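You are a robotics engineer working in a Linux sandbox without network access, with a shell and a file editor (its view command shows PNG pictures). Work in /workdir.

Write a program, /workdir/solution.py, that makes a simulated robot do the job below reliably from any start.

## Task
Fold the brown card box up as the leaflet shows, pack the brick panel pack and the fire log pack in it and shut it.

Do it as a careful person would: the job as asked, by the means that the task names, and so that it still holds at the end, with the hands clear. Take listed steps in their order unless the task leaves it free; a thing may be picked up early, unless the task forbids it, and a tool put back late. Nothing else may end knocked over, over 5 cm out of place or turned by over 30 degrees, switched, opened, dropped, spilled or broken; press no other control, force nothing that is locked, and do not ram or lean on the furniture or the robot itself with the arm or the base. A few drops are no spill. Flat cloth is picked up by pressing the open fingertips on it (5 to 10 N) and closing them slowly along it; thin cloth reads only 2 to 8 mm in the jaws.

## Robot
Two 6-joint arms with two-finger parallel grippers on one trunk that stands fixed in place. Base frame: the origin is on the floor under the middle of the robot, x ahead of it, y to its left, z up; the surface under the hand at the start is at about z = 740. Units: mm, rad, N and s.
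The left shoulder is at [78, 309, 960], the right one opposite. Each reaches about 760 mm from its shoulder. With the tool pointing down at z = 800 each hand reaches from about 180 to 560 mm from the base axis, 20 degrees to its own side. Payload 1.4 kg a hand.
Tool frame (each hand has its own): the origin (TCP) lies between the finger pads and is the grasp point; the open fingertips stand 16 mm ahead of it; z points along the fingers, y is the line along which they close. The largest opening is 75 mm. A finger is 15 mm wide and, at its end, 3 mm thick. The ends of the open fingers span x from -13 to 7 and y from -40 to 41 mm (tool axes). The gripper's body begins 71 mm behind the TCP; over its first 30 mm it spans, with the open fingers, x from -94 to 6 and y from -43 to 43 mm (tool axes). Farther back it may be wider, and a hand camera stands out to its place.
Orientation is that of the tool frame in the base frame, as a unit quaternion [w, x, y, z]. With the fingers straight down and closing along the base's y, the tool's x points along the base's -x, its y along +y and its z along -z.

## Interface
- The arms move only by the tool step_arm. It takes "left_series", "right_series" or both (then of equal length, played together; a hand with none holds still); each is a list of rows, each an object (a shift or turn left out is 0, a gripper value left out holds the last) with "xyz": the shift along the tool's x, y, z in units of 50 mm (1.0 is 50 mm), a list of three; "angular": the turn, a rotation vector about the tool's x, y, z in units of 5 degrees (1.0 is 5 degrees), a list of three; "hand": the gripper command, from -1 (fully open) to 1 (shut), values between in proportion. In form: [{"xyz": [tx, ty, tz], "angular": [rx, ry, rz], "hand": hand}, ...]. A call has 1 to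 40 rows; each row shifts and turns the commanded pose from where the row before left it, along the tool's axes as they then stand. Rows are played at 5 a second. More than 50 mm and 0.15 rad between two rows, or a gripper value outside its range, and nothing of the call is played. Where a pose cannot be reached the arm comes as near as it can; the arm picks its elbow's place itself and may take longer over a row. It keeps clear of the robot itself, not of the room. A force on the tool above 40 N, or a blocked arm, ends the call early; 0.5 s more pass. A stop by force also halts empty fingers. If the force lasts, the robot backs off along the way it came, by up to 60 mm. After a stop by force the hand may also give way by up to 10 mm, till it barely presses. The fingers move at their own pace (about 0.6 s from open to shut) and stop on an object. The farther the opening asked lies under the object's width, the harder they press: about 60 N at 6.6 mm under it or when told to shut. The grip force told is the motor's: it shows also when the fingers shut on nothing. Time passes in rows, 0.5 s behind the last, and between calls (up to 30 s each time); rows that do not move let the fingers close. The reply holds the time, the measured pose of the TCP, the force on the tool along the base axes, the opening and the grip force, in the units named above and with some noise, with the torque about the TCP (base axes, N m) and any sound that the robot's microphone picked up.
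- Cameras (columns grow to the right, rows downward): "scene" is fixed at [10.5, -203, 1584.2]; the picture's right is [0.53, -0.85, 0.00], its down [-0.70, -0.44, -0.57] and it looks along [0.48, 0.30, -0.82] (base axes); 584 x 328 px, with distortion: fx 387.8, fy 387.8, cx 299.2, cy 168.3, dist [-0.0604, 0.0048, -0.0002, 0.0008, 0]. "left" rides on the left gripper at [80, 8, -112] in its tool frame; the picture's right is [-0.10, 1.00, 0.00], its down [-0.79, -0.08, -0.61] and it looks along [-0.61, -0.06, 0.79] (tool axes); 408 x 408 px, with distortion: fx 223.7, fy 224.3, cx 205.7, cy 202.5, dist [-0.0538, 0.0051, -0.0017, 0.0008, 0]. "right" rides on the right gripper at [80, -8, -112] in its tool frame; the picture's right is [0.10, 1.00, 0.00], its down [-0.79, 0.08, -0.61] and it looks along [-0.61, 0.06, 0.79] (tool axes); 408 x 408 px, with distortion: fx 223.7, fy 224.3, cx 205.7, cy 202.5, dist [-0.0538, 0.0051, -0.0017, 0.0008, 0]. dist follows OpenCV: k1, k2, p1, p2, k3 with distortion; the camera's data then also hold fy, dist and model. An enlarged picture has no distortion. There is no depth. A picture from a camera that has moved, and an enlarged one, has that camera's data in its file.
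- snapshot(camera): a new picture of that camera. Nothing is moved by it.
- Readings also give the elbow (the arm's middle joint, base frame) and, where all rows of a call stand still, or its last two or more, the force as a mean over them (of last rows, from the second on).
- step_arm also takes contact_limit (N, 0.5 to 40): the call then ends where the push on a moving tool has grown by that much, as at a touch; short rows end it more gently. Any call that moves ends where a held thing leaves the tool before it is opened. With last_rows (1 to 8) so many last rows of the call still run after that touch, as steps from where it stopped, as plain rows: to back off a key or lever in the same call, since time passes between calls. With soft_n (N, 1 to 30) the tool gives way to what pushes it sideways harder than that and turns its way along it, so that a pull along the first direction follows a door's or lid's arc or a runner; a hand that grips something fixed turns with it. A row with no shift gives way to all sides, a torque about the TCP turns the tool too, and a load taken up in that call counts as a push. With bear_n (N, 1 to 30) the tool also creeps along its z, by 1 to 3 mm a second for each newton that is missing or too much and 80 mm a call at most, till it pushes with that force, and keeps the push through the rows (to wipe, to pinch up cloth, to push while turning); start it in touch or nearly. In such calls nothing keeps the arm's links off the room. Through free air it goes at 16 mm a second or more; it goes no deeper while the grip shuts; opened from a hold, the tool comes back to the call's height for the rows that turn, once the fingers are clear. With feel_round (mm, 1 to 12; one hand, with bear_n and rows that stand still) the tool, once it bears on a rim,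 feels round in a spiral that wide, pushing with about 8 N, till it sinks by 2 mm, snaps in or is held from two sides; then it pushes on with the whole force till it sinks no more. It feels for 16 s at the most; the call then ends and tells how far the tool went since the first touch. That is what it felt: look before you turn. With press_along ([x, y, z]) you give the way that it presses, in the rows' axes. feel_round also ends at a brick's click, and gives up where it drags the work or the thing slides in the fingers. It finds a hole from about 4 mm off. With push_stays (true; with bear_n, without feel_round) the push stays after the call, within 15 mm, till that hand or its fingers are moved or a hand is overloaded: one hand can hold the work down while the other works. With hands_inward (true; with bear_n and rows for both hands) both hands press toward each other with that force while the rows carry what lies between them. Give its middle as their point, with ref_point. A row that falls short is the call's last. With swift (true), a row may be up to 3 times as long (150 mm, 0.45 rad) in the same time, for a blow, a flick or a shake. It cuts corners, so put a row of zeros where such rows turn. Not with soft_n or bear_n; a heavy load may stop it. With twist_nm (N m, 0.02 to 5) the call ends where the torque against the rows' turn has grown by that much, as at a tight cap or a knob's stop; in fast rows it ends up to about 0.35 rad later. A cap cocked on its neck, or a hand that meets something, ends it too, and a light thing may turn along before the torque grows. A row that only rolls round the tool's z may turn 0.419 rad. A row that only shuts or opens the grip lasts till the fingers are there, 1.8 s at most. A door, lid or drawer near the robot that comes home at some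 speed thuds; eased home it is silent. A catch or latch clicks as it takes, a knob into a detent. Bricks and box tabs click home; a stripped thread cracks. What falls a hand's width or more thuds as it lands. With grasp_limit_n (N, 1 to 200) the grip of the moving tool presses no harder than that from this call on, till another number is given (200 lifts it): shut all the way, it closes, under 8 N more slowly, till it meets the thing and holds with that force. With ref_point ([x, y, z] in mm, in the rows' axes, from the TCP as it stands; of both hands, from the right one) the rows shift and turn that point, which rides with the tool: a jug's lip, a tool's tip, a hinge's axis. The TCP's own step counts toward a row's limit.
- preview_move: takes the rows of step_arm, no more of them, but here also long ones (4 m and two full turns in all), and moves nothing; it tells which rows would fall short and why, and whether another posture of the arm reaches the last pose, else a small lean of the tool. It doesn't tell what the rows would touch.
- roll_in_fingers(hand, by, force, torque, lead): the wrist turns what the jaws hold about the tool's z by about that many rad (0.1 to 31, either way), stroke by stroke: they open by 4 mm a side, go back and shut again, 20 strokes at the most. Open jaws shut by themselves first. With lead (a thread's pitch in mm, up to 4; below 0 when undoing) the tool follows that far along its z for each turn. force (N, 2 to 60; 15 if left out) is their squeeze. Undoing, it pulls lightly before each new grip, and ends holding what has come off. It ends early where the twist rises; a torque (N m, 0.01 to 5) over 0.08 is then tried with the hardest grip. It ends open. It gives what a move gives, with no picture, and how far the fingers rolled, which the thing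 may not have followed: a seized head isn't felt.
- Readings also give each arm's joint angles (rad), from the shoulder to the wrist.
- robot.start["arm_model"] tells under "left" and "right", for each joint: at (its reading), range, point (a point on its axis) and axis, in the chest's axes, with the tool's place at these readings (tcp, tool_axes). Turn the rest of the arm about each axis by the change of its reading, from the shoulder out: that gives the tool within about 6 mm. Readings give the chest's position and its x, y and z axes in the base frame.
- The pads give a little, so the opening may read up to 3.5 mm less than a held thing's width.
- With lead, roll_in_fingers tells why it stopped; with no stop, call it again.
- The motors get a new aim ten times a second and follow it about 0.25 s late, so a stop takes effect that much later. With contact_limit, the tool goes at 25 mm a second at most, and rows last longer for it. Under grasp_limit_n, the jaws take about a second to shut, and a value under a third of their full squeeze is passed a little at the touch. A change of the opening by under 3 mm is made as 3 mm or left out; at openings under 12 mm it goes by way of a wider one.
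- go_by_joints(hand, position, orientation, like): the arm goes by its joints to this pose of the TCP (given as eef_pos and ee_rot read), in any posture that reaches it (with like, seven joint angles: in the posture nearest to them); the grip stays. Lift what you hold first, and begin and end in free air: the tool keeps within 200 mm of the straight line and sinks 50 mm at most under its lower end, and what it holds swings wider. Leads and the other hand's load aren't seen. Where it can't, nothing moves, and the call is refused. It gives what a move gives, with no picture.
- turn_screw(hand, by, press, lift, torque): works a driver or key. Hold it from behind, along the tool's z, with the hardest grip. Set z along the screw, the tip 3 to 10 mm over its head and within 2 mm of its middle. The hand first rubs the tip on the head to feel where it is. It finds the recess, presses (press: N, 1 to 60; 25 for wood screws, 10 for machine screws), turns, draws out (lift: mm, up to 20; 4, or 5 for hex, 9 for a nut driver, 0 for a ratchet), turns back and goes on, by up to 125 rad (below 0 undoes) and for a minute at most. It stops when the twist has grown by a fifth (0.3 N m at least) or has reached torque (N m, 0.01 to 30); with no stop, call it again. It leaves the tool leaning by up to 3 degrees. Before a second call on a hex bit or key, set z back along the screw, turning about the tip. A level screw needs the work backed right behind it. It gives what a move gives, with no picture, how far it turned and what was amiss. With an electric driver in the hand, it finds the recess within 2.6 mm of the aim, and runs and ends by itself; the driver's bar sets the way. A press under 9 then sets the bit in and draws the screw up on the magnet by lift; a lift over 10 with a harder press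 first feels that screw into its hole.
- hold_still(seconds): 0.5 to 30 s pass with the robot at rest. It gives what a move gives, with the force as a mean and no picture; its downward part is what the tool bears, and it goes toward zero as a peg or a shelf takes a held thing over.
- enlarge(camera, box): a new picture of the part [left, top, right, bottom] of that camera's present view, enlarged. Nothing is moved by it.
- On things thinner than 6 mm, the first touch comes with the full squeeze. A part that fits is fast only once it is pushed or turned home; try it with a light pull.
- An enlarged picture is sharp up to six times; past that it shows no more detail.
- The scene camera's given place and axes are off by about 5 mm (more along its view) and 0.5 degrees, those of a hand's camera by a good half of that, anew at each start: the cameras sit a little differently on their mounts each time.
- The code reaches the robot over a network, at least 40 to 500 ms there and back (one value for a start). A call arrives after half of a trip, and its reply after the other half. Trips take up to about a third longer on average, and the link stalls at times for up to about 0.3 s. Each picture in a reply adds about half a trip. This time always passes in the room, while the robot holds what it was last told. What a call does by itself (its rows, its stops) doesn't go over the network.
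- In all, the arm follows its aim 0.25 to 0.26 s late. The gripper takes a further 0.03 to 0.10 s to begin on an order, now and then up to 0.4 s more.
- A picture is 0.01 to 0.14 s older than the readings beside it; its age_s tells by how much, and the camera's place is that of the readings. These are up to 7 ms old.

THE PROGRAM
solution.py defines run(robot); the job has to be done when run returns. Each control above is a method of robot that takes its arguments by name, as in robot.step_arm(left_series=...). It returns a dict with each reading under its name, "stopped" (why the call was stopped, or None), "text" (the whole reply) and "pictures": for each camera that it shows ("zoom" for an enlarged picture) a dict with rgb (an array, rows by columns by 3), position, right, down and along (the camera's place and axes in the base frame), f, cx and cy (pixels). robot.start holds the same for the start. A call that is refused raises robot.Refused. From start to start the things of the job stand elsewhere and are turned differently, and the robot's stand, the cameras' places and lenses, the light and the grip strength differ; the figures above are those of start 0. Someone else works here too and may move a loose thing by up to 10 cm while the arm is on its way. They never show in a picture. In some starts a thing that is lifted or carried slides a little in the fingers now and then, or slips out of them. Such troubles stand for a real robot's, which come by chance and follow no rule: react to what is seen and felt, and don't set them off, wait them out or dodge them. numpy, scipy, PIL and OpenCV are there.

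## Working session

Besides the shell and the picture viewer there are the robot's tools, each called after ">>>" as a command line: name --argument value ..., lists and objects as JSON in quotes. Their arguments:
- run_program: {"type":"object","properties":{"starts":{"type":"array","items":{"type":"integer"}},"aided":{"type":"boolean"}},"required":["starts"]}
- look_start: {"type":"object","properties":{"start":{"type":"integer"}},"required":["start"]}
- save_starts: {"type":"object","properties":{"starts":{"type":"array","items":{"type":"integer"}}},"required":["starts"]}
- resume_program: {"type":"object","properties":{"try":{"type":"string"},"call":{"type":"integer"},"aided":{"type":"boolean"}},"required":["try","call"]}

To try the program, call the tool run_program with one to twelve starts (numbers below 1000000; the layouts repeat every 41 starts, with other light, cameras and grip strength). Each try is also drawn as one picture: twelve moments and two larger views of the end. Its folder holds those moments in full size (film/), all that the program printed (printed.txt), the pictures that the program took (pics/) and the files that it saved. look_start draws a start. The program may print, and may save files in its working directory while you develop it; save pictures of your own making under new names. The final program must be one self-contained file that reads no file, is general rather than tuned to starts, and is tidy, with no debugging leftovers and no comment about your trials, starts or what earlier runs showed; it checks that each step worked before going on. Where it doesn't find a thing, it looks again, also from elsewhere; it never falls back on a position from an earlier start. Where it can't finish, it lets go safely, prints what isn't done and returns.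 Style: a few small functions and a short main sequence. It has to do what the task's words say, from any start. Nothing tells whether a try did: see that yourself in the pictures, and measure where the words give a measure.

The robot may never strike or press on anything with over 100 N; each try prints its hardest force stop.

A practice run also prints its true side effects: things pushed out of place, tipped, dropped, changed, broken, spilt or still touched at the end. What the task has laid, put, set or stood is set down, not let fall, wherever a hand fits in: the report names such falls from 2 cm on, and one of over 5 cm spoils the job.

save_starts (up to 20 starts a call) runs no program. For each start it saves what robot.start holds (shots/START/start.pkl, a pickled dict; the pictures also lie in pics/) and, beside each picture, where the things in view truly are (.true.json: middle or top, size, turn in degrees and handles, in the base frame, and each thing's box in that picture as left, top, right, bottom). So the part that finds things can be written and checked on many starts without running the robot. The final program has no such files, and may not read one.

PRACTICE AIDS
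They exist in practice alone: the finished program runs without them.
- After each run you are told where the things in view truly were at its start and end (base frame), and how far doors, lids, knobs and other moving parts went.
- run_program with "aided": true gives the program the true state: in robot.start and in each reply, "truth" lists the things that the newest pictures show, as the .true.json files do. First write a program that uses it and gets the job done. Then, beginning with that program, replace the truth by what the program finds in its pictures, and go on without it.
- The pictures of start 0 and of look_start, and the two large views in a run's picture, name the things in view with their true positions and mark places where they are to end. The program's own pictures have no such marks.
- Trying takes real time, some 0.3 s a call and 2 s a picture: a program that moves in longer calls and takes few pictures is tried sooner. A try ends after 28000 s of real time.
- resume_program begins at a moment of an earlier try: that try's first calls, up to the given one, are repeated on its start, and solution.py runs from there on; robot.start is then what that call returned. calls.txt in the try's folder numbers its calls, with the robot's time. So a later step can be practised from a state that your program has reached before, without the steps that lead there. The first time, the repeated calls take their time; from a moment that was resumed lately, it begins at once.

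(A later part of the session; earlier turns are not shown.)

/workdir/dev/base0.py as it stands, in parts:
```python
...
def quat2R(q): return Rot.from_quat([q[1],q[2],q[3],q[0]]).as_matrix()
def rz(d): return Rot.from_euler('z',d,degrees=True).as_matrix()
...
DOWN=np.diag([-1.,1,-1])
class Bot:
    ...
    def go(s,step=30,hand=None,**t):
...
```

>>> run_program --starts '[0]' --aided true

```text
start 0: the program ran to its end; ended at 22 s after 27 calls; force stops 0; side effects: none; picture: runs/003_start0/film.png
truly, at the start (base frame, mm): brown card box middle [400.0, 26.0, 741.0], turned -66.0 degrees; brick panel pack middle [437.0, -188.0, 748.0], turned -82.0 degrees; brown card box inside top [402.0, 27.0, 743.0], turned -66.0 degrees; fire log pack middle [567.0, -209.0, 748.0], turned -74.0 degrees; brass tie rod middle [555.0, -309.0, 836.0], turned 90.0 degrees; brown card box right front ear middle [359.0, -103.0, 741.0], turned to -0.0 degrees (shut 90.0, open 0.0); brown card box right side middle [441.0, -67.0, 741.0], turned to -0.0 degrees (shut 90.0, open 0.0); stair tread middle [532.0, -420.0, 773.0], turned 96.0 degrees; brown card box inner wall middle [265.0, -32.0, 741.0], turned to -0.0 degrees (shut 90.0, open 0.0); brown card box wall top middle [292.0, -21.0, 741.0], turned to -0.0 degrees (shut 90.0, open 0.0); stair tread middle [653.0, -307.0, 773.0], turned 84.0 degrees; brown card box front wall middle [318.0, -10.0, 741.0], turned to -0.0 degrees (shut 90.0, open 0.0); brown card box right back ear middle [523.0, -31.0, 741.0], turned to 0.0 degrees (shut 90.0, open 0.0); brown card box left back ear middle [441.0, 156.0, 741.0], turned to 0.0 degrees (shut 90.0, open 0.0); brown card box left lid wing middle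 [526.0, 181.0, 741.0], turned to 0.0 degrees (shut 90.0, open 0.0); brown card box back wall middle [483.0, 62.0, 741.0], turned to -0.0 degrees (shut 90.0, open 0.0)
truly, at the end (base frame, mm): brown card box middle [400.0, 26.0, 741.0], turned -66.0 degrees; brick panel pack middle [437.0, -188.0, 748.0], turned -82.0 degrees; brown card box inside top [402.0, 27.0, 743.0], turned -66.0 degrees; brown card box right side middle [441.0, -67.0, 741.0], turned to -0.0 degrees (shut 90.0, open 0.0); brown card box right front ear middle [359.0, -103.0, 741.0], turned to -0.0 degrees (shut 90.0, open 0.0); brown card box front wall middle [318.0, -10.0, 741.0], turned to -0.0 degrees (shut 90.0, open 0.0); brown card box wall top middle [292.0, -21.0, 741.0], turned to -0.0 degrees (shut 90.0, open 0.0); brown card box right back ear middle [523.0, -31.0, 741.0], turned to 0.0 degrees (shut 90.0, open 0.0); brown card box left side middle [359.0, 120.0, 741.0], turned to -0.0 degrees (shut 90.0, open 0.0); brown card box inner wall middle [265.0, -32.0, 741.0], turned to -0.0 degrees (shut 90.0, open 0.0); brown card box left back ear middle [441.0, 156.0, 741.0], turned to 0.0 degrees (shut 90.0, open 0.0); brown card box back wall middle [483.0, 62.0, 741.0], turned to -0.0 degrees (shut 90.0, open 0.0); brown card box left front ear middle [277.0, 84.0, 741.0], turned to -0.0 degrees (shut 90.0, open 0.0); brown card box left lid wing middle [526.0, 181.0, 741.0], turned to 0.0 degrees (shut 90.0, open 0.0); brown card box lid middle [560.0, 96.0, 741.0], turned to -0.0 degrees (shut 90.0, open 0.0); brown card box right lid wing middle [599.0, 14.0, 741.0], turned to 0.0 degrees (shut 90.0, open 0.0)
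truly, parts that move: brown card box right front ear turns from 90 (shut) to 0 (open) degrees: -0 at the start, -0 to -0 on the way, -0 at the end; brown card box right side turns from 90 (shut) to 0 (open) degrees: -0 at the start, -0 to -0 on the way, -0 at the end; brown card box inner wall turns from 90 (shut) to 0 (open) degrees: -0 at the start, -0 to -0 on the way, -0 at the end; brown card box wall top turns from 90 (shut) to 0 (open) degrees: -0 at the start, -0 to -0 on the way, -0 at the end; brown card box front wall turns from 90 (shut) to 0 (open) degrees: -0 at the start, -0 to -0 on the way, -0 at the end; brown card box right back ear turns from 90 (shut) to 0 (open) degrees: 0 at the start, 0 to 0 on the way, 0 at the end; brown card box left back ear turns from 90 (shut) to 0 (open) degrees: 0 at the start, 0 to 0 on the way, 0 at the end; brown card box left lid wing turns from 90 (shut) to 0 (open) degrees: 0 at the start, 0 to 0 on the way, 0 at the end
]
left_wrist_torque: [0.05, -0.03, -0.08]
left_gripper_width: 74.9
left_grip_force: 0.1
left_joint angles: [0.426, 0.379, 0.0, 1.445, 1.3, 1.562, 1.939]
left_elbow: [167.0, 250.8, 1205.0]
right_eef_pos: [399.4, -151.4, 961.6]
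right_ee_rot: [0.007, -0.004, 1.0, 0.009]
right_force: [-6.9, -3.3, -2.9]
right_wrist_torque: [0.03, -0.02, 0.05]
right_gripper_width: 74.9
right_grip_force: 0.0
right_joint angles: [0.367, 0.538, 0.0, 1.211, 1.374, 1.559, 0.358]
right_elbow: [205.2, -244.1, 1187.0]
left joints allow a turn about the tool's z of: [4.189, 0.0]
right joints allow a turn about the tool's z of: [1.745, -2.443]
chest position: [-0.1, 0.1, 959.9]
chest axes: [[1.0, 0.0, 0.0], [0.0, 1.0, 0.0], [0.0, 0.0, 1.0]]
dict_keys(['stopped', 'text', 'time', 'left_eef_pos', 'left_ee_rot', 'left_force', 'left_wrist_torque', 'left_gripper_width', 'left_grip_force', 'left_joint angles', 'left_elbow', 'right_eef_pos', 'right_ee_rot', 'right_force', 'right_wrist_torque', 'right_gripper_width', 'right_grip_force', 'right_joint angles', 'right_elbow', "left joints allow a turn about the tool's z of", "right joints allow a turn about the tool's z of", 'chest position', 'chest axes', 'truth', 'pictures'])
left t 8.4 err [-0.1  1.9  4.2] [-0.9 -0.7  1.6] F [-5.7, 2.1, -2.1] None []
right t 8.4 err [ 5.9 -1.4  0.3] [-0.6  0.1 -1.4] F [0.5, -0.5, 2.6] None []
dict_keys(['stopped', 'text', 'taken', 'truth', 'pictures'])
left t 10.9 err [-2.9 -2.8 -5.4] [ 0.2  1.6 -2.5] F [5.5, -3.4, 2.2] None []
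right t 10.9 err [ 4.9 -1.7  6.5] [ 0.2 -0.7 -0.9] F [-0.2, -0.8, 2.7] None []
dict_keys(['stopped', 'text', 'taken', 'truth', 'pictures'])
left t 13.4 err [-1.9 -1.3 -4.6] [ 0.1  1.2 -2.4] F [5.1, -1.9, 1.3] None []
right t 13.4 err [ 4.8 -1.6  6.3] [ 0.2 -0.7 -0.9] F [-0.8, -0.7, 0.7] None []
dict_keys(['stopped', 'text', 'taken', 'truth', 'pictures'])
left t 17.1 err [ 0.6 -0.2  3.4] [-0.8 -0.5  3. ] F [-6.1, 3.8, -3.3] None []
right t 17.1 err [ 3.5 -1.6  5.5] [ 0.3 -0.6 -0.6] F [-1.2, -1.3, 2.5] None []
dict_keys(['stopped', 'text', 'taken', 'truth', 'pictures'])
left t 19.5 err [-2.7 -2.8 -6.5] [ 0.3  1.7 -2.5] F [5.8, -3.8, 1.2] None []
right t 19.5 err [ 3.4 -1.5  5.3] [ 0.4 -0.9 -0.6] F [1.4, 0.5, 0.5] None []
dict_keys(['stopped', 'text', 'taken', 'truth', 'pictures'])
left t 22.0 err [-1.4 -1.4 -4.8] [ 0.   1.3 -2.4] F [5.1, -2.1, 1.7] None []
right t 22.0 err [ 3.2 -1.4  5.2] [ 0.4 -0.9 -0.6] F [0.7, 0.2, 0.4] None []
dict_keys(['stopped', 'text', 'taken', 'truth', 'pictures'])
```

```bash
cd /workdir; head -3 runs/003_start0/printed.txt; cat > dev/v1.py <<'EOF'
import pickle,cv2,numpy as np
out=pickle.load(open('runs/003_start0/out.pkl','rb'))
def proj(p,P):
    d=P-p['position']; z=d@p['along']; return np.stack([p['f']*(d@p['right'])/z+p['cx'],p['f']*(d@p['down'])/z+p['cy']],-1)
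a=np.radians(24); S=3
u,v=np.meshgrid(np.arange(300,-190,-1/S),np.arange(145,-145,-1/S))
P=np.stack([400+u*np.cos(a)-v*np.sin(a),26+u*np.sin(a)+v*np.cos(a),u*0+743],-1)
acc=np.zeros(u.shape+(3,));w=np.zeros(u.shape)
for c,p,_ in out[:8]:
    m=proj(p,P).astype(np.float32)
    acc+=cv2.remap(p['rgb'].astype(np.float32),m[...,0],m[...,1],cv2.INTER_LINEAR); w+=cv2.remap(np.ones(p['rgb'].shape[:2],np.float32),m[...,0],m[...,1],cv2.INTER_LINEAR)
im=(acc/np.maximum(w,1e-3)[...,None]*1.3).clip(0,255).astype(np.uint8)[::-1,:,::-1].copy()
cv2.imwrite('pics/a.png',im[::-1,::-1])
ims=[cv2.resize(p['rgb'][:,:,::-1],None,fx=1.4,fy=1.4) for c,p,_ in out[8:] if c=='right']
g=lambda x:(255*(x/255.)**0.6).astype(np.uint8)
cv2.imwrite('pics/b.png',g(np.vstack([np.hstack(ims[:3]),np.hstack(ims[3:])])))
EOF
python3 dev/v1.py
```

```text
/workdir/runs/003_start0 True ['Refused', 'start']
left t 4.9 err [-2.4  0.6  2.2] [-0.8 -0.6 -3.3] F [-4.2, 2.8, -2.0] None []
right t 4.9 err [-0.6 -1.4  1.6] [ 1.  -0.8  0.5] F [-6.9, -3.3, -2.9] None []
```

View /workdir/pics/a.png

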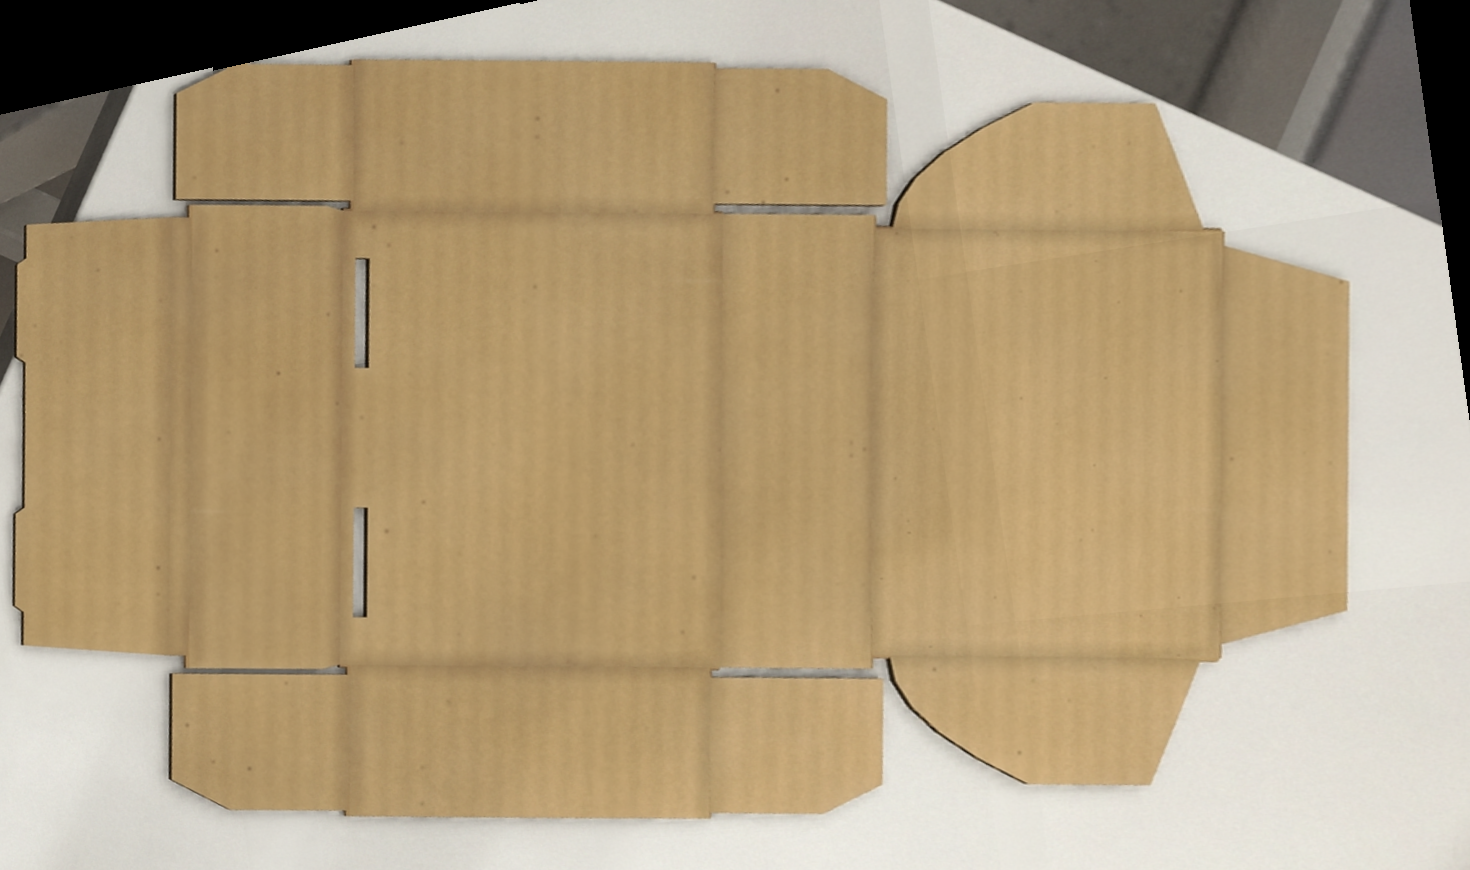

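View /workdir/pics/b.png

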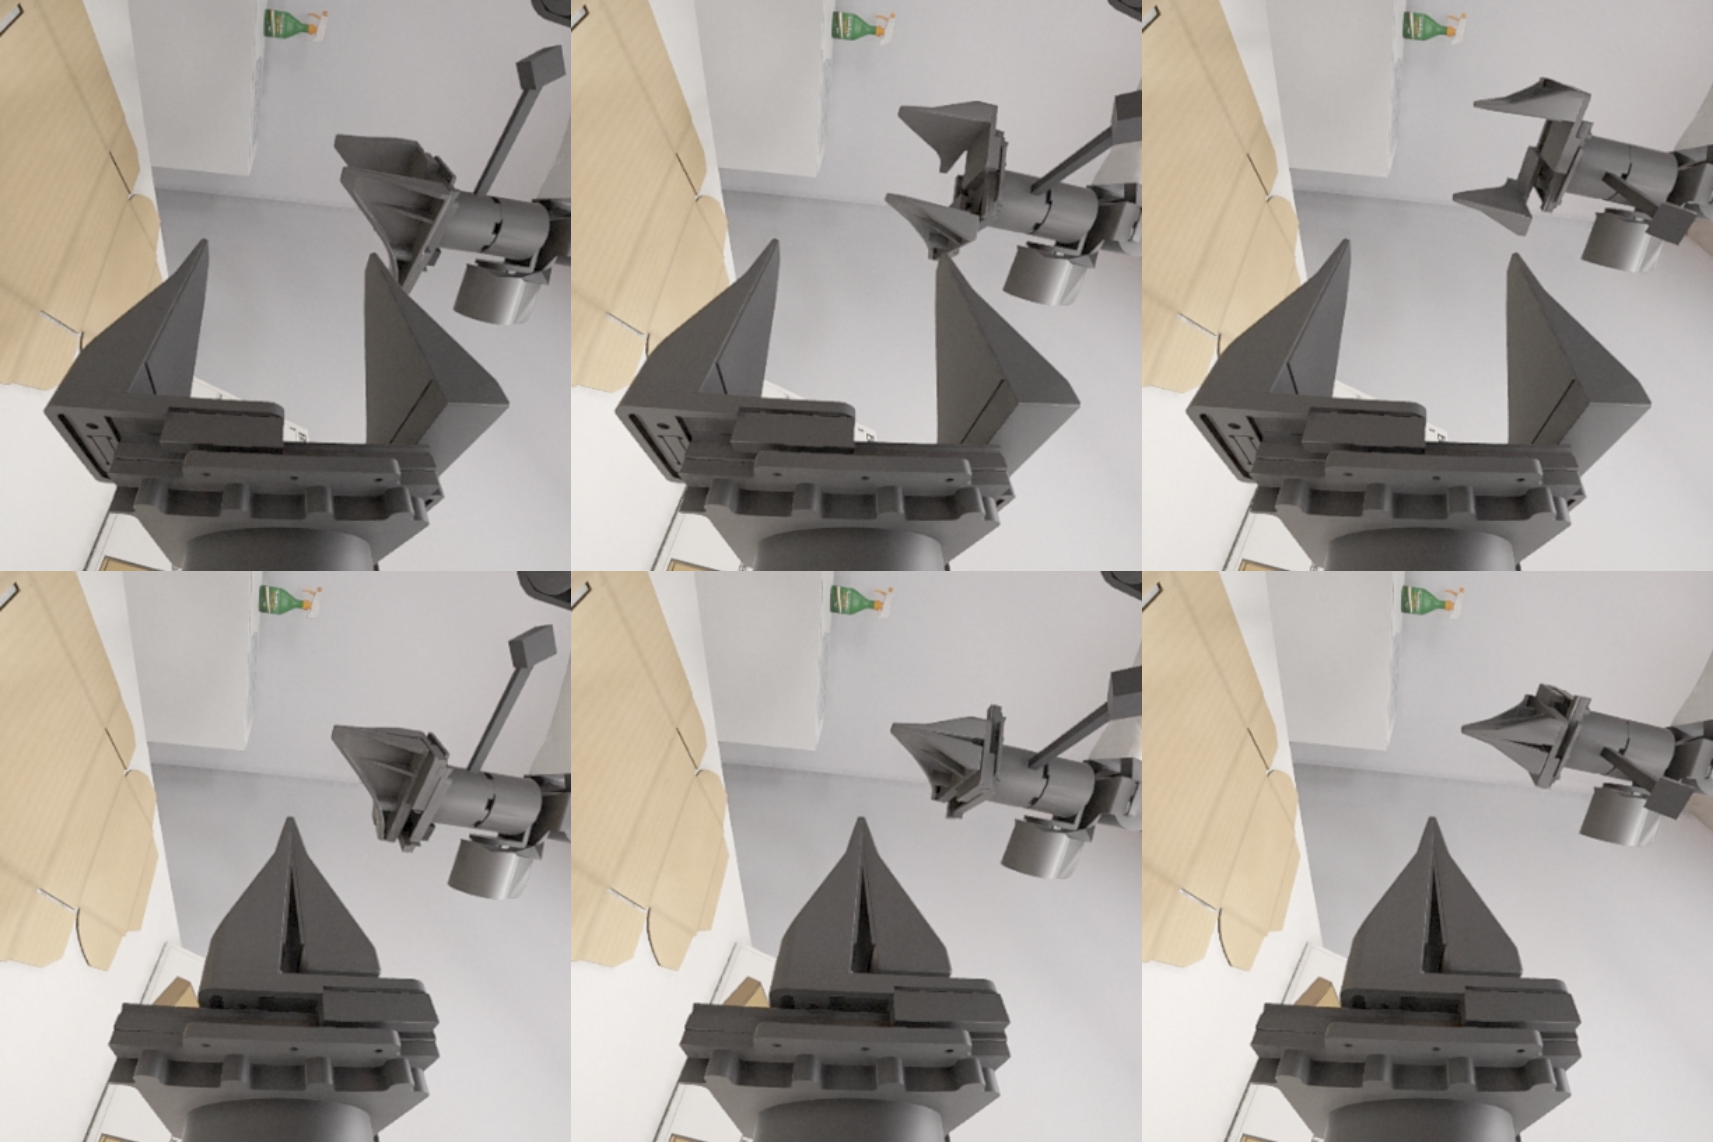

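```bash
cd /workdir; cat > dev/kin.py <<'EOF'
class Chain:
    def __init__(s, start, side):
        m=start['arm_model'][side]; k=[0,1,3,4,5,6]
        s.at=np.array(m['at'])[k]; s.lim=np.array(m['range'])[k]; s.pt=np.array(m['point'])[k]+start['chest position']
        s.ax=np.array(m['axis'])[k]; s.ax/=np.linalg.norm(s.ax,axis=1)[:,None]
        s.tcp=np.array(m['tcp'])+start['chest position']; s.R=Rot.from_matrix(np.array(m['tool_axes']).T).as_matrix()
    def fk(s,q):
        R=np.eye(3); t=np.zeros(3); P=[];A=[]
        for i in range(6):
            P.append(R@s.pt[i]+t); A.append(R@s.ax[i])
            Ri=cv2.Rodrigues(s.ax[i]*(q[i]-s.at[i]))[0]; t=t+R@(s.pt[i]-Ri@s.pt[i]); R=R@Ri
        return R@s.tcp+t,R@s.R,np.array(P),np.array(A)
    def ik(s,p,R,q=None):
        q=s.at.copy() if q is None else np.array(q,float)
        for it in range(60):
            pp,RR,P,A=s.fk(q); e=np.r_[p-pp,200*cv2.Rodrigues(R@RR.T)[0].ravel()]
            n=np.linalg.norm(e)
            if n<0.05: break
            J=np.vstack([np.cross(A,pp-P).T,200*A.T]); d=np.linalg.solve(J.T@J+100*np.eye(6),J.T@e)
            q=np.clip(q+d*min(1,0.4/np.abs(d).max()),s.lim[:,0],s.lim[:,1])
        return q,n
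EOF
cat > dev/e2.py <<'EOF'
def proj(p,P):
    d=P-p['position']; z=d@p['along']; return np.stack([p['f']*(d@p['right'])/z+p['cx'],p['f']*(d@p['down'])/z+p['cy']],-1)
def run(robot):
    b=Bot(robot); out=[]; sc=robot.start['pictures']['scene']
    def zoom(cam,box):
        r=robot.enlarge(camera=cam,box=box); out.append((cam,r['pictures']['zoom'],{k:v for k,v in b.last.items() if k!='pictures'}))
    b.go(right=([300,-450,1000],DOWN))
    p=np.array([400,-20,930.]); d=p-sc['position']; d/=np.linalg.norm(d); z=np.cross(d,[0,0,1]); z/=np.linalg.norm(z)
    for hand in (-1,1):
      for k in (0,1):
        R=np.stack([-d,np.cross(z,-d),z],1)
        if k: R=R@rz(90)
        print(Chain(robot.start,'left').ik(p,R))
        b.go(left=(p,R),hand=hand)
        b.last=robot.hold_still(seconds=1)
        c=proj(sc,p-z*80); zoom('scene',[c[0]-100,c[1]-75,c[0]+100,c[1]+75])
        c=proj(sc,p-z*30); zoom('scene',[c[0]-40,c[1]-40,c[0]+40,c[1]+40])
    pickle.dump(out,open('out.pkl','wb'))
EOF
cat dev/base0.py dev/kin.py dev/e2.py > solution.py
cat dev/base0.py dev/kin.py > /tmp/t.py; cat >> /tmp/t.py <<'EOF'
st=pickle.load(open('shots/0/start.pkl','rb')); c=Chain(st,'left'); sc=st['pictures']['scene']
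np.set_printoptions(precision=3)
print(c.fk(np.array([0.426, 0.379, 1.445, 1.3, 1.562, 1.939]))[:2])
print(c.fk(np.array([0,0,0,0,np.pi/2,0])))
p=np.array([400,-20,930.]); d=p-sc['position']; d/=np.linalg.norm(d); z=np.cross(d,[0,0,1]); z/=np.linalg.norm(z)
R=np.stack([-d,np.cross(z,-d),z],1)
print(c.ik(p,R),c.ik(p,R@rz(90)),c.ik(p,R@rz(-90)))
EOF
python3 /tmp/t.py
```

```text
(array([397.406, 100.184, 962.269]), array([[-0.058, -0.998,  0.012],
       [-0.998,  0.058, -0.015],
       [ 0.015, -0.013, -1.   ]]))
(array([  63.867,  300.086, 1709.251]), array([[ 1., -0.,  0.],
       [ 0.,  1., -0.],
       [-0.,  0.,  1.]]), array([[  59.9  ,  300.1  ,  919.   ],
       [  79.941,  300.059,  959.9  ],
       [  79.86 ,  300.057, 1223.863],
       [  19.794,  300.043, 1468.909],
       [ -19.677,  300.08 , 1542.961],
       [  19.813,  300.071, 1578.222]]), array([[ 0.,  0., -1.],
       [-0.,  1.,  0.],
       [-0.,  1.,  0.],
       [-0.,  1.,  0.],
       [-1.,  0., -0.],
       [-0.,  0., -1.]]))
(array([ 0.483,  0.83 ,  2.37 , -1.536,  0.904,  2.059]), np.float64(97.5855580198897)) (array([ 0.47 ,  0.56 ,  2.391, -1.381,  0.91 ,  0.989]), np.float64(0.0009565479677160991)) (array([ 0.166,  1.386,  2.723, -1.536,  0.038,  2.059]), np.float64(379.3882480562288))
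```

```bash
cd /workdir; sed -i 's/if k: R=R@rz(90)/R=R@rz(90+90*k)/' dev/e2.py; cat dev/base0.py dev/kin.py dev/e2.py > solution.py
```

```text
(no output)
```

>>> run_program --starts '[0]'

```text
start 0: the program ran to its end; ended at 24 s after 17 calls; force stops 0; side effects: none; picture: runs/004_start0/film.png
truly, at the start (base frame, mm): brown card box middle [400.0, 26.0, 741.0], turned -66.0 degrees; brick panel pack middle [437.0, -188.0, 748.0], turned -82.0 degrees; brown card box inside top [402.0, 27.0, 743.0], turned -66.0 degrees; fire log pack middle [567.0, -209.0, 748.0], turned -74.0 degrees; brass tie rod middle [555.0, -309.0, 836.0], turned 90.0 degrees; brown card box right front ear middle [359.0, -103.0, 741.0], turned to -0.0 degrees (shut 90.0, open 0.0); brown card box right side middle [441.0, -67.0, 741.0], turned to -0.0 degrees (shut 90.0, open 0.0); stair tread middle [532.0, -420.0, 773.0], turned 96.0 degrees; brown card box inner wall middle [265.0, -32.0, 741.0], turned to -0.0 degrees (shut 90.0, open 0.0); brown card box wall top middle [292.0, -21.0, 741.0], turned to -0.0 degrees (shut 90.0, open 0.0); stair tread middle [653.0, -307.0, 773.0], turned 84.0 degrees; brown card box front wall middle [318.0, -10.0, 741.0], turned to -0.0 degrees (shut 90.0, open 0.0); brown card box right back ear middle [523.0, -31.0, 741.0], turned to 0.0 degrees (shut 90.0, open 0.0); brown card box left back ear middle [441.0, 156.0, 741.0], turned to 0.0 degrees (shut 90.0, open 0.0); brown card box left lid wing middle [526.0, 181.0, 741.0], turned to 0.0 degrees (shut 90.0, open 0.0); brown card box back wall middle [483.0, 62.0, 741.0], turned to -0.0 degrees (shut 90.0, open 0.0)
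truly, at the end (base frame, mm): brown card box middle [400.0, 26.0, 741.0], turned -66.0 degrees; brick panel pack middle [437.0, -188.0, 748.0], turned -82.0 degrees; brown card box inside top [402.0, 27.0, 743.0], turned -66.0 degrees; fire log pack middle [567.0, -209.0, 748.0], turned -74.0 degrees; brown card box right side middle [441.0, -67.0, 741.0], turned to -0.0 degrees (shut 90.0, open 0.0); brown card box front wall middle [318.0, -10.0, 741.0], turned to -0.0 degrees (shut 90.0, open 0.0); brown card box right front ear middle [359.0, -103.0, 741.0], turned to -0.0 degrees (shut 90.0, open 0.0); brown card box back wall middle [483.0, 62.0, 741.0], turned to -0.0 degrees (shut 90.0, open 0.0); brown card box right back ear middle [523.0, -31.0, 741.0], turned to 0.0 degrees (shut 90.0, open 0.0); brown card box wall top middle [292.0, -21.0, 741.0], turned to -0.0 degrees (shut 90.0, open 0.0); brown card box left side middle [359.0, 120.0, 741.0], turned to -0.0 degrees (shut 90.0, open 0.0); brown card box inner wall middle [265.0, -32.0, 741.0], turned to -0.0 degrees (shut 90.0, open 0.0); brown card box left front ear middle [277.0, 84.0, 741.0], turned to -0.0 degrees (shut 90.0, open 0.0); brown card box left back ear middle [441.0, 156.0, 741.0], turned to 0.0 degrees (shut 90.0, open 0.0); brown card box lid middle [560.0, 96.0, 741.0], turned to -0.0 degrees (shut 90.0, open 0.0); brown card box right lid wing middle [599.0, 14.0, 741.0], turned to 0.0 degrees (shut 90.0, open 0.0)
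truly, parts that move: brown card box right front ear turns from 90 (shut) to 0 (open) degrees: -0 at the start, -0 to -0 on the way, -0 at the end; brown card box right side turns from 90 (shut) to 0 (open) degrees: -0 at the start, -0 to -0 on the way, -0 at the end; brown card box inner wall turns from 90 (shut) to 0 (open) degrees: -0 at the start, -0 to -0 on the way, -0 at the end; brown card box wall top turns from 90 (shut) to 0 (open) degrees: -0 at the start, -0 to -0 on the way, -0 at the end; brown card box front wall turns from 90 (shut) to 0 (open) degrees: -0 at the start, -0 to -0 on the way, -0 at the end; brown card box right back ear turns from 90 (shut) to 0 (open) degrees: 0 at the start, 0 to 0 on the way, 0 at the end; brown card box left back ear turns from 90 (shut) to 0 (open) degrees: 0 at the start, 0 to 0 on the way, 0 at the end; brown card box left lid wing turns from 90 (shut) to 0 (open) degrees: 0 at the start, 0 to 0 on the way, 0 at the end
right t 2.0 err [ 1.1  1.6 -8.7] [ 0.2  0.7 -1.7] F [-1.0, -1.0, -2.4] None []
(array([ 0.5,  0.6,  2.4, -1.4,  0.9,  1. ]), np.float64(0.0009565479677160991))
left t 6.1 err [ -8.7   4.6 -13.8] [ 3.   3.  -1.2] F [-1.3, 0.6, 1.5] None []
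(array([ 0.6,  0.4,  2.5, -1.4,  1.1, -0.6]), np.float64(0.00026029281089195804))
left t 11.4 err [-0.1 -0.5 -7.4] [-0.4  3.7 -0.4] F [2.2, -1.0, -1.3] None []
(array([ 0.5,  0.6,  2.4, -1.4,  0.9,  1. ]), np.float64(0.0009565479677160991))
left t 16.7 err [-3.1 -0.1 -0.4] [ 1.5 -1.6  0.4] F [-3.9, 0.5, 2.7] None []
(array([ 0.6,  0.4,  2.5, -1.4,  1.1, -0.6]), np.float64(0.00026029281089195804))
left t 22.0 err [ 0.3 -0.3 -7.6] [-0.3  3.7 -0.3] F [2.3, -0.7, -0.7] None []
```

```bash
cd /workdir; cat dev/base0.py > /tmp/t.py; cat >> /tmp/t.py <<'EOF'
out=pickle.load(open('runs/004_start0/out.pkl','rb'))
def proj(p,P):
    d=P-p['position']; z=d@p['along']; return np.stack([p['f']*(d@p['right'])/z+p['cx'],p['f']*(d@p['down'])/z+p['cy']],-1)
S=3.5; ims=[]
for i in range(4):
    L=out[2*i][2]; R=quat2R(L['left_ee_rot']); t=np.array(L['left_eef_pos'])
    a,zz=np.meshgrid(np.arange(-120,110,1/S),np.arange(-130,35,1/S))
    ax=0 if i%2==0 else 1
    P=t+a[...,None]*R[:,ax]+zz[...,None]*R[:,2]
    im=None
    for j in (0,1):
        p=out[2*i+j][1]; m=proj(p,P).astype(np.float32)
        w=cv2.remap(p['rgb'],m[...,0],m[...,1],cv2.INTER_CUBIC); ok=(m[...,0]>1)&(m[...,1]>1)&(m[...,0]<582)&(m[...,1]<325)
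        if im is None: im=w
        else: im[ok]=w[ok]
    im=(255*(im[:,:,::-1]/255.)**0.55).astype(np.uint8).copy()
    for g in range(-120,110,20):
        cv2.line(im,(int((g+120)*S),0),(int((g+120)*S),999),(0,200,0) if g else (0,0,255),1); cv2.putText(im,str(g),(int((g+120)*S),12),0,0.45,(255,0,0),1)
    for g in range(-120,35,20):
        cv2.line(im,(0,int((g+130)*S)),(999,int((g+130)*S)),(0,200,0) if g else (0,0,255),1); cv2.putText(im,str(g),(0,int((g+130)*S)),0,0.45,(255,0,0),1)
    ims.append(im); print(R.T@(out[0][1]['position']-t))
cv2.imwrite('pics/a.png',np.vstack([np.hstack(ims[:2]),np.hstack(ims[2:])]))
EOF
python3 /tmp/t.py
```

```text
[   2.8 -782.1   -3.7]
[-788.6  -14.8  -10.6]
[  -1.9 -780.5   -7.6]
[-789.1  -15.   -10.9]
```

View /workdir/pics/a.png

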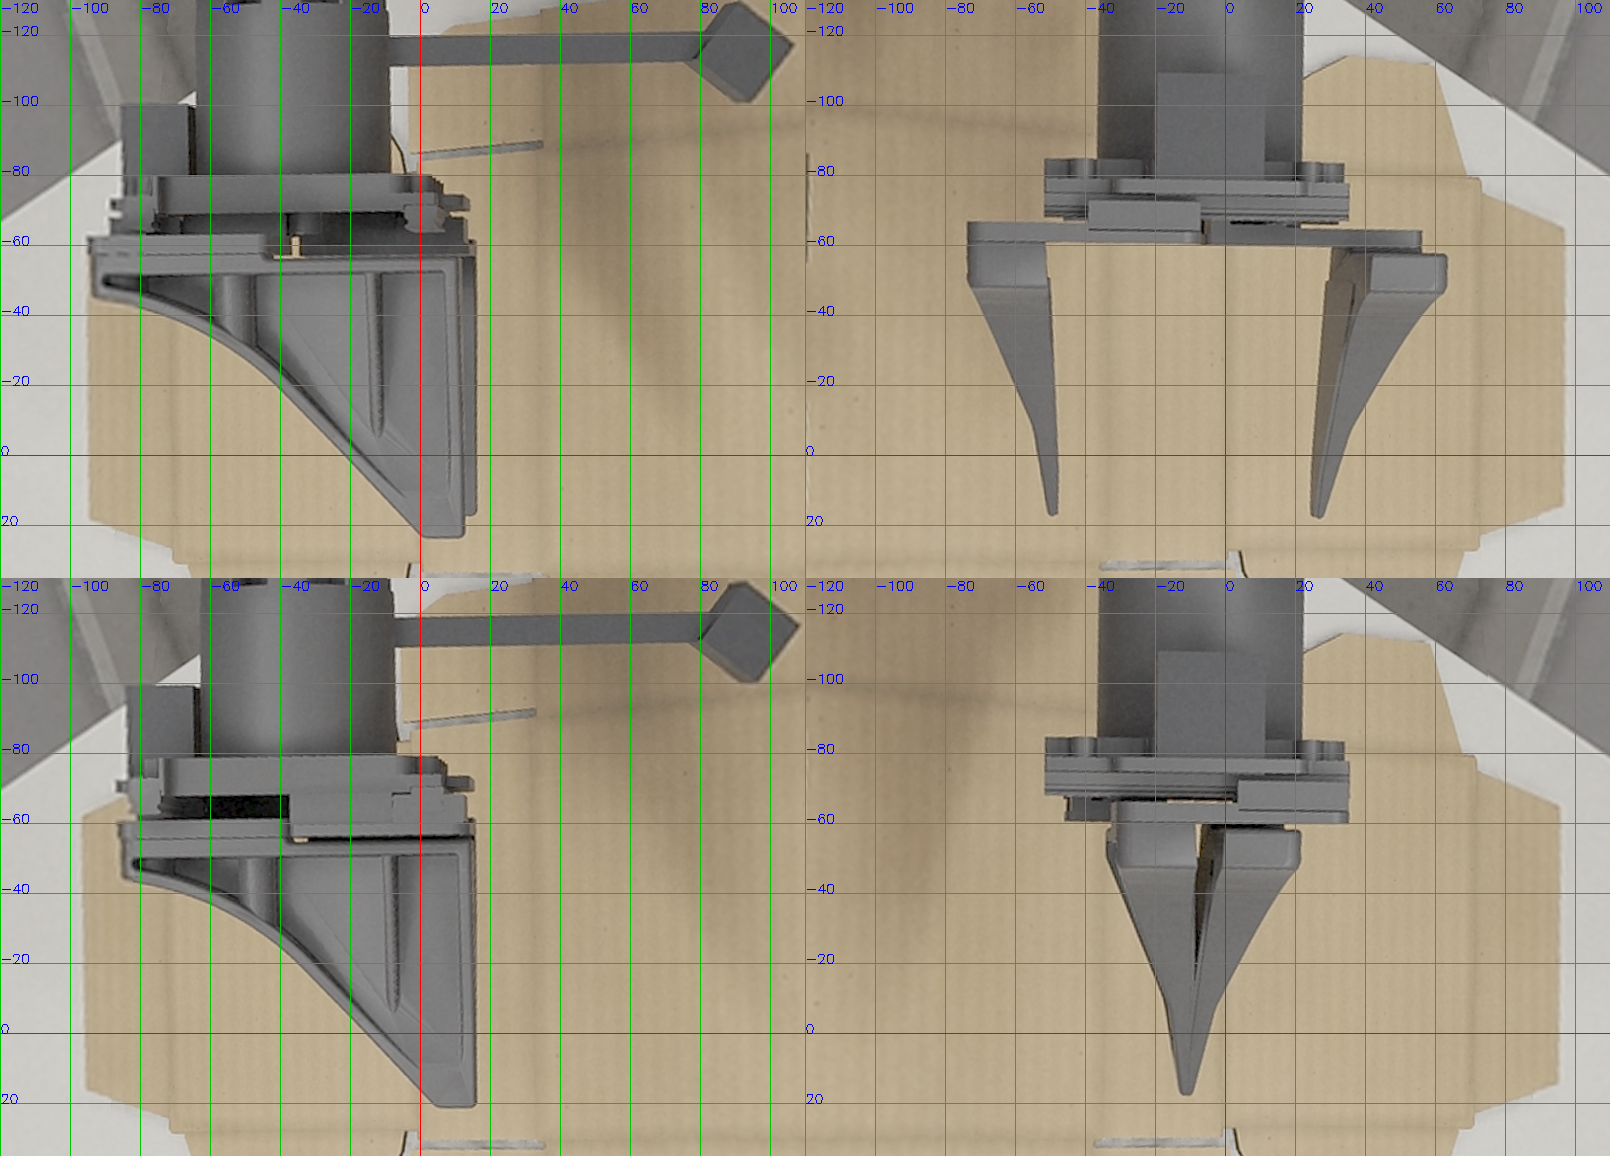

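```bash
cd /workdir; cat > dev/base1.py <<'EOF'
import numpy as np, cv2, pickle, time, os, sys
from scipy.spatial.transform import Rotation as Rot
np.set_printoptions(suppress=True, precision=1, linewidth=200)
LOG=open('log.txt','w') if 'runs' in os.getcwd() else sys.stdout
def log(*a): print(*a,file=LOG,flush=True)
def quat2R(q): return Rot.from_quat([q[1],q[2],q[3],q[0]]).as_matrix()
def rz(d): return Rot.from_euler('z',d,degrees=True).as_matrix()
def ry(d): return Rot.from_euler('y',d,degrees=True).as_matrix()
def rx(d): return Rot.from_euler('x',d,degrees=True).as_matrix()
def rvec(R): return Rot.from_matrix(R).as_rotvec()
def rmat(v): return Rot.from_rotvec(v).as_matrix()
DOWN=np.diag([-1.,1,-1]); TIP=np.array([0,0,16.])
def V(*a): return np.array(a,float)
SH={'left side':'LS','right side':'RS','left front ear':'LF','right front ear':'RF','left back ear':'LB','right back ear':'RB','front wall':'FW','wall top':'WT','inner wall':'IW','back wall':'BW','lid':'LID','left lid wing':'LW','right lid wing':'RW'}
def tru(r):
    o=[]
    for t in r.get('truth',[]):
        n=t['name']
        if n=='brown card box': o.insert(0,f"box{t['centre']} {t['yaw']+90:.0f} t{t['tilt']}")
        elif 'now' in t: n=n[15:]; o.append(f"{SH.get(n,n)}={t['now']:.0f}")
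    return ' '.join(o[:1]+sorted(o[1:]))
class Hand:
    def __init__(s,bot,side):
        s.b=bot; s.side=side; s.p,s.R=s.read(); s.chain=Chain(bot.r.start,side) if 'arm_model' in bot.r.start else None
    def read(s):
        L=s.b.last; R=quat2R(L[s.side+'_ee_rot']); return np.array(L[s.side+'_eef_pos'])+R@TIP,R
    def rows(s,way,step):
        out=[]
        for p,R in way:
            p0,R0=s.p,s.R; rv=rvec(R0.T@R); n=max(1,int(np.ceil(np.linalg.norm(p-p0)/step)),int(np.ceil(np.linalg.norm(rv)/0.13)))
            for i in range(1,n+1):
                pi=p0+(p-p0)*i/n; Ri=R0@rmat(rv*i/n)
                out.append({'xyz':list(s.R.T@((pi-Ri@TIP)-(s.p-s.R@TIP))/50),'angular':list(np.degrees(rv)/n/5)}); s.p,s.R=pi,Ri
        return out
    def path(s,way,step=30,hand=None,still=0,**kw):
        rows=s.rows([(np.array(p,float),s.R if R is None else R) for p,R in way],step)+[{'xyz':[0,0,0]}]*still
        if hand is not None: rows[0]['hand']=hand
        for i in range(0,len(rows),40):
            L=s.b.last=s.b.r.step_arm(**{s.side+'_series':rows[i:i+40]},**kw)
            if L['stopped']: break
        p,R=s.read()
        log(s.side[0],f"{L['time']:.0f}s",'at',s.b.local(p),'err',s.b.Rb.T@(p-s.p),np.degrees(rvec(R@s.R.T)),'F',s.b.Rb.T@L[s.side+'_force'],L['stopped'] or '',' | '.join(l for l in L['text'].split('\n') if not l.startswith(('left','right','chest','time'))),tru(L))
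        if L['stopped'] or 'bear_n' in kw: s.p=p
        return L
    def go(s,p,R=None,**kw): return s.path([(p,R)],**kw)
    def settle(s,p,R,n=2,gain=1.0):
        for i in range(n):
            pp,RR=s.read(); s.go(s.p+gain*(p-pp),rmat(gain*rvec(R@RR.T))@s.R)
class Bot:
    def __init__(s,robot):
        s.r=robot; s.last=robot.start; s.pics=[]
        s.frame(robot.start); s.L=Hand(s,'left'); s.R=Hand(s,'right')
    def frame(s,r):
        for t in r.get('truth',[]):
            if t['name']=='brown card box': s.c=V(*t['centre'][:2],740); s.Rb=rz(t['yaw']+90)
    def W(s,*p): return s.c+s.Rb@V(*p)
    def local(s,p): return s.Rb.T@(p-s.c)
    def snap(s,cam,box=None):
        r=s.r.snapshot(camera=cam) if box is None else s.r.enlarge(camera=cam,box=box)
        s.pics.append((cam,list(r['pictures'].values())[0],{k:v for k,v in s.last.items() if k!='pictures'},r.get('truth'))); log('  snap',len(s.pics),cam,tru(r))
        pickle.dump(s.pics,open('out.pkl','wb')); return r
EOF
cat > dev/e3.py <<'EOF'
def run(robot):
    b=Bot(robot); L,R=b.L,b.R; W=b.W
    RL=b.Rb@rx(-30)@rz(-30)@DOWN; RR=b.Rb@rx(30)@DOWN
    L.go(W(0,35,100),RL,hand=1); b.snap('left')
    L.go(W(0,35,25)); L.settle(W(0,35,25),RL,2); b.snap('left')
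    L.go(L.p-[0,0,40],step=5,contact_limit=3)
    L.go(L.p,still=6,bear_n=8,push_stays=True)
    R.go(W(0,-145,100),RR,hand=1); b.snap('right')
    R.go(W(0,-145,25)); R.settle(W(0,-145,25),RR,2); b.snap('right')
    R.go(R.p-[0,0,40],step=5,contact_limit=2); b.snap('right')
    z0=b.local(R.read()[0])[2]
    for v in (-135,-128,-121,-114):
        R.go(W(0,v,z0-2),step=4)
    b.snap('right')
    def arc(a,r): return W(0,-76.5-r*np.cos(np.radians(a)),z0+r*np.sin(np.radians(a)))
    for a in (15,30,45,60,90):
        R.go(arc(a,38),step=4); b.snap('right')
    for a in (90,110,130,150,170):
        R.go(arc(a,38),step=4); b.snap('right')
        R.go(arc(90,38),step=6);R.go(arc(40,45),step=6); b.snap('right'); R.go(arc(90,38),step=6)
EOF
cat dev/base1.py dev/kin.py dev/e3.py > solution.py
```

```text
(no output)
```

>>> run_program --starts '[0]' --aided true

```text
start 0: the program ran to its end; ended at 71 s after 61 calls; force stops 0; side effects: order box is still touched; picture: runs/005_start0/film.png
truly, at the start (base frame, mm): brown card box middle [400.0, 26.0, 741.0], turned -66.0 degrees; brick panel pack middle [437.0, -188.0, 748.0], turned -82.0 degrees; brown card box inside top [402.0, 27.0, 743.0], turned -66.0 degrees; fire log pack middle [567.0, -209.0, 748.0], turned -74.0 degrees; brass tie rod middle [555.0, -309.0, 836.0], turned 90.0 degrees; brown card box right front ear middle [359.0, -103.0, 741.0], turned to -0.0 degrees (shut 90.0, open 0.0); brown card box right side middle [441.0, -67.0, 741.0], turned to -0.0 degrees (shut 90.0, open 0.0); stair tread middle [532.0, -420.0, 773.0], turned 96.0 degrees; brown card box inner wall middle [265.0, -32.0, 741.0], turned to -0.0 degrees (shut 90.0, open 0.0); brown card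 box wall top middle [292.0, -21.0, 741.0], turned to -0.0 degrees (shut 90.0, open 0.0); stair tread middle [653.0, -307.0, 773.0], turned 84.0 degrees; brown card box front wall middle [318.0, -10.0, 741.0], turned to -0.0 degrees (shut 90.0, open 0.0); brown card box right back ear middle [523.0, -31.0, 741.0], turned to 0.0 degrees (shut 90.0, open 0.0); brown card box left back ear middle [441.0, 156.0, 741.0], turned to 0.0 degrees (shut 90.0, open 0.0); brown card box left lid wing middle [526.0, 181.0, 741.0], turned to 0.0 degrees (shut 90.0, open 0.0); brown card box back wall middle [483.0, 62.0, 741.0], turned to -0.0 degrees (shut 90.0, open 0.0)
truly, at the end (base frame, mm): brown card box middle [406.0, 16.0, 741.0], turned -66.0 degrees; brick panel pack middle [437.0, -188.0, 748.0], turned -82.0 degrees; brown card box inside top [408.0, 17.0, 743.0], turned -66.0 degrees; fire log pack middle [567.0, -209.0, 748.0], turned -74.0 degrees; brown card box right side middle [447.0, -77.0, 742.0], turned to 0.0 degrees (shut 90.0, open 0.0); brown card box left side middle [365.0, 110.0, 742.0], turned to 0.0 degrees (shut 90.0, open 0.0); brown card box right front ear middle [365.0, -114.0, 742.0], turned to 0.0 degrees (shut 90.0, open 0.0); brown card box back wall middle [488.0, 52.0, 741.0], turned to 0.0 degrees (shut 90.0, open 0.0); brown card box left back ear middle [446.0, 146.0, 742.0], turned to 0.0 degrees (shut 90.0, open 0.0); brown card box right back ear middle [529.0, -41.0, 742.0], turned to 0.0 degrees (shut 90.0, open 0.0); brown card box front wall middle [324.0, -20.0, 742.0], turned to 0.0 degrees (shut 90.0, open 0.0); brown card box left front ear middle [282.0, 73.0, 742.0], turned to -0.0 degrees (shut 90.0, open 0.0); brown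 card box wall top middle [298.0, -32.0, 742.0], turned to -0.0 degrees (shut 90.0, open 0.0); brown card box inner wall middle [272.0, -43.0, 742.0], turned to -0.0 degrees (shut 90.0, open 0.0); brown card box lid middle [565.0, 87.0, 742.0], turned to -0.0 degrees (shut 90.0, open 0.0); brown card box left lid wing middle [531.0, 171.0, 742.0], turned to 0.0 degrees (shut 90.0, open 0.0)
truly, parts that move: brown card box right front ear turns from 90 (shut) to 0 (open) degrees: -0 at the start, -0 to -0 on the way, 0 at the end; brown card box right side turns from 90 (shut) to 0 (open) degrees: -0 at the start, -0 to -0 on the way, 0 at the end; brown card box inner wall turns from 90 (shut) to 0 (open) degrees: -0 at the start, -0 to -0 on the way, -0 at the end; brown card box wall top turns from 90 (shut) to 0 (open) degrees: -0 at the start, -0 to -0 on the way, -0 at the end; brown card box front wall turns from 90 (shut) to 0 (open) degrees: -0 at the start, -0 to -0 on the way, 0 at the end; brown card box right back ear turns from 90 (shut) to 0 (open) degrees: 0 at the start, 0 to 0 on the way, 0 at the end; brown card box left back ear turns from 90 (shut) to 0 (open) degrees: 0 at the start, 0 to 0 on the way, 0 at the end; brown card box left lid wing turns from 90 (shut) to 0 (open) degrees: 0 at the start, 0 to 0 on the way, 0 at the end
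```

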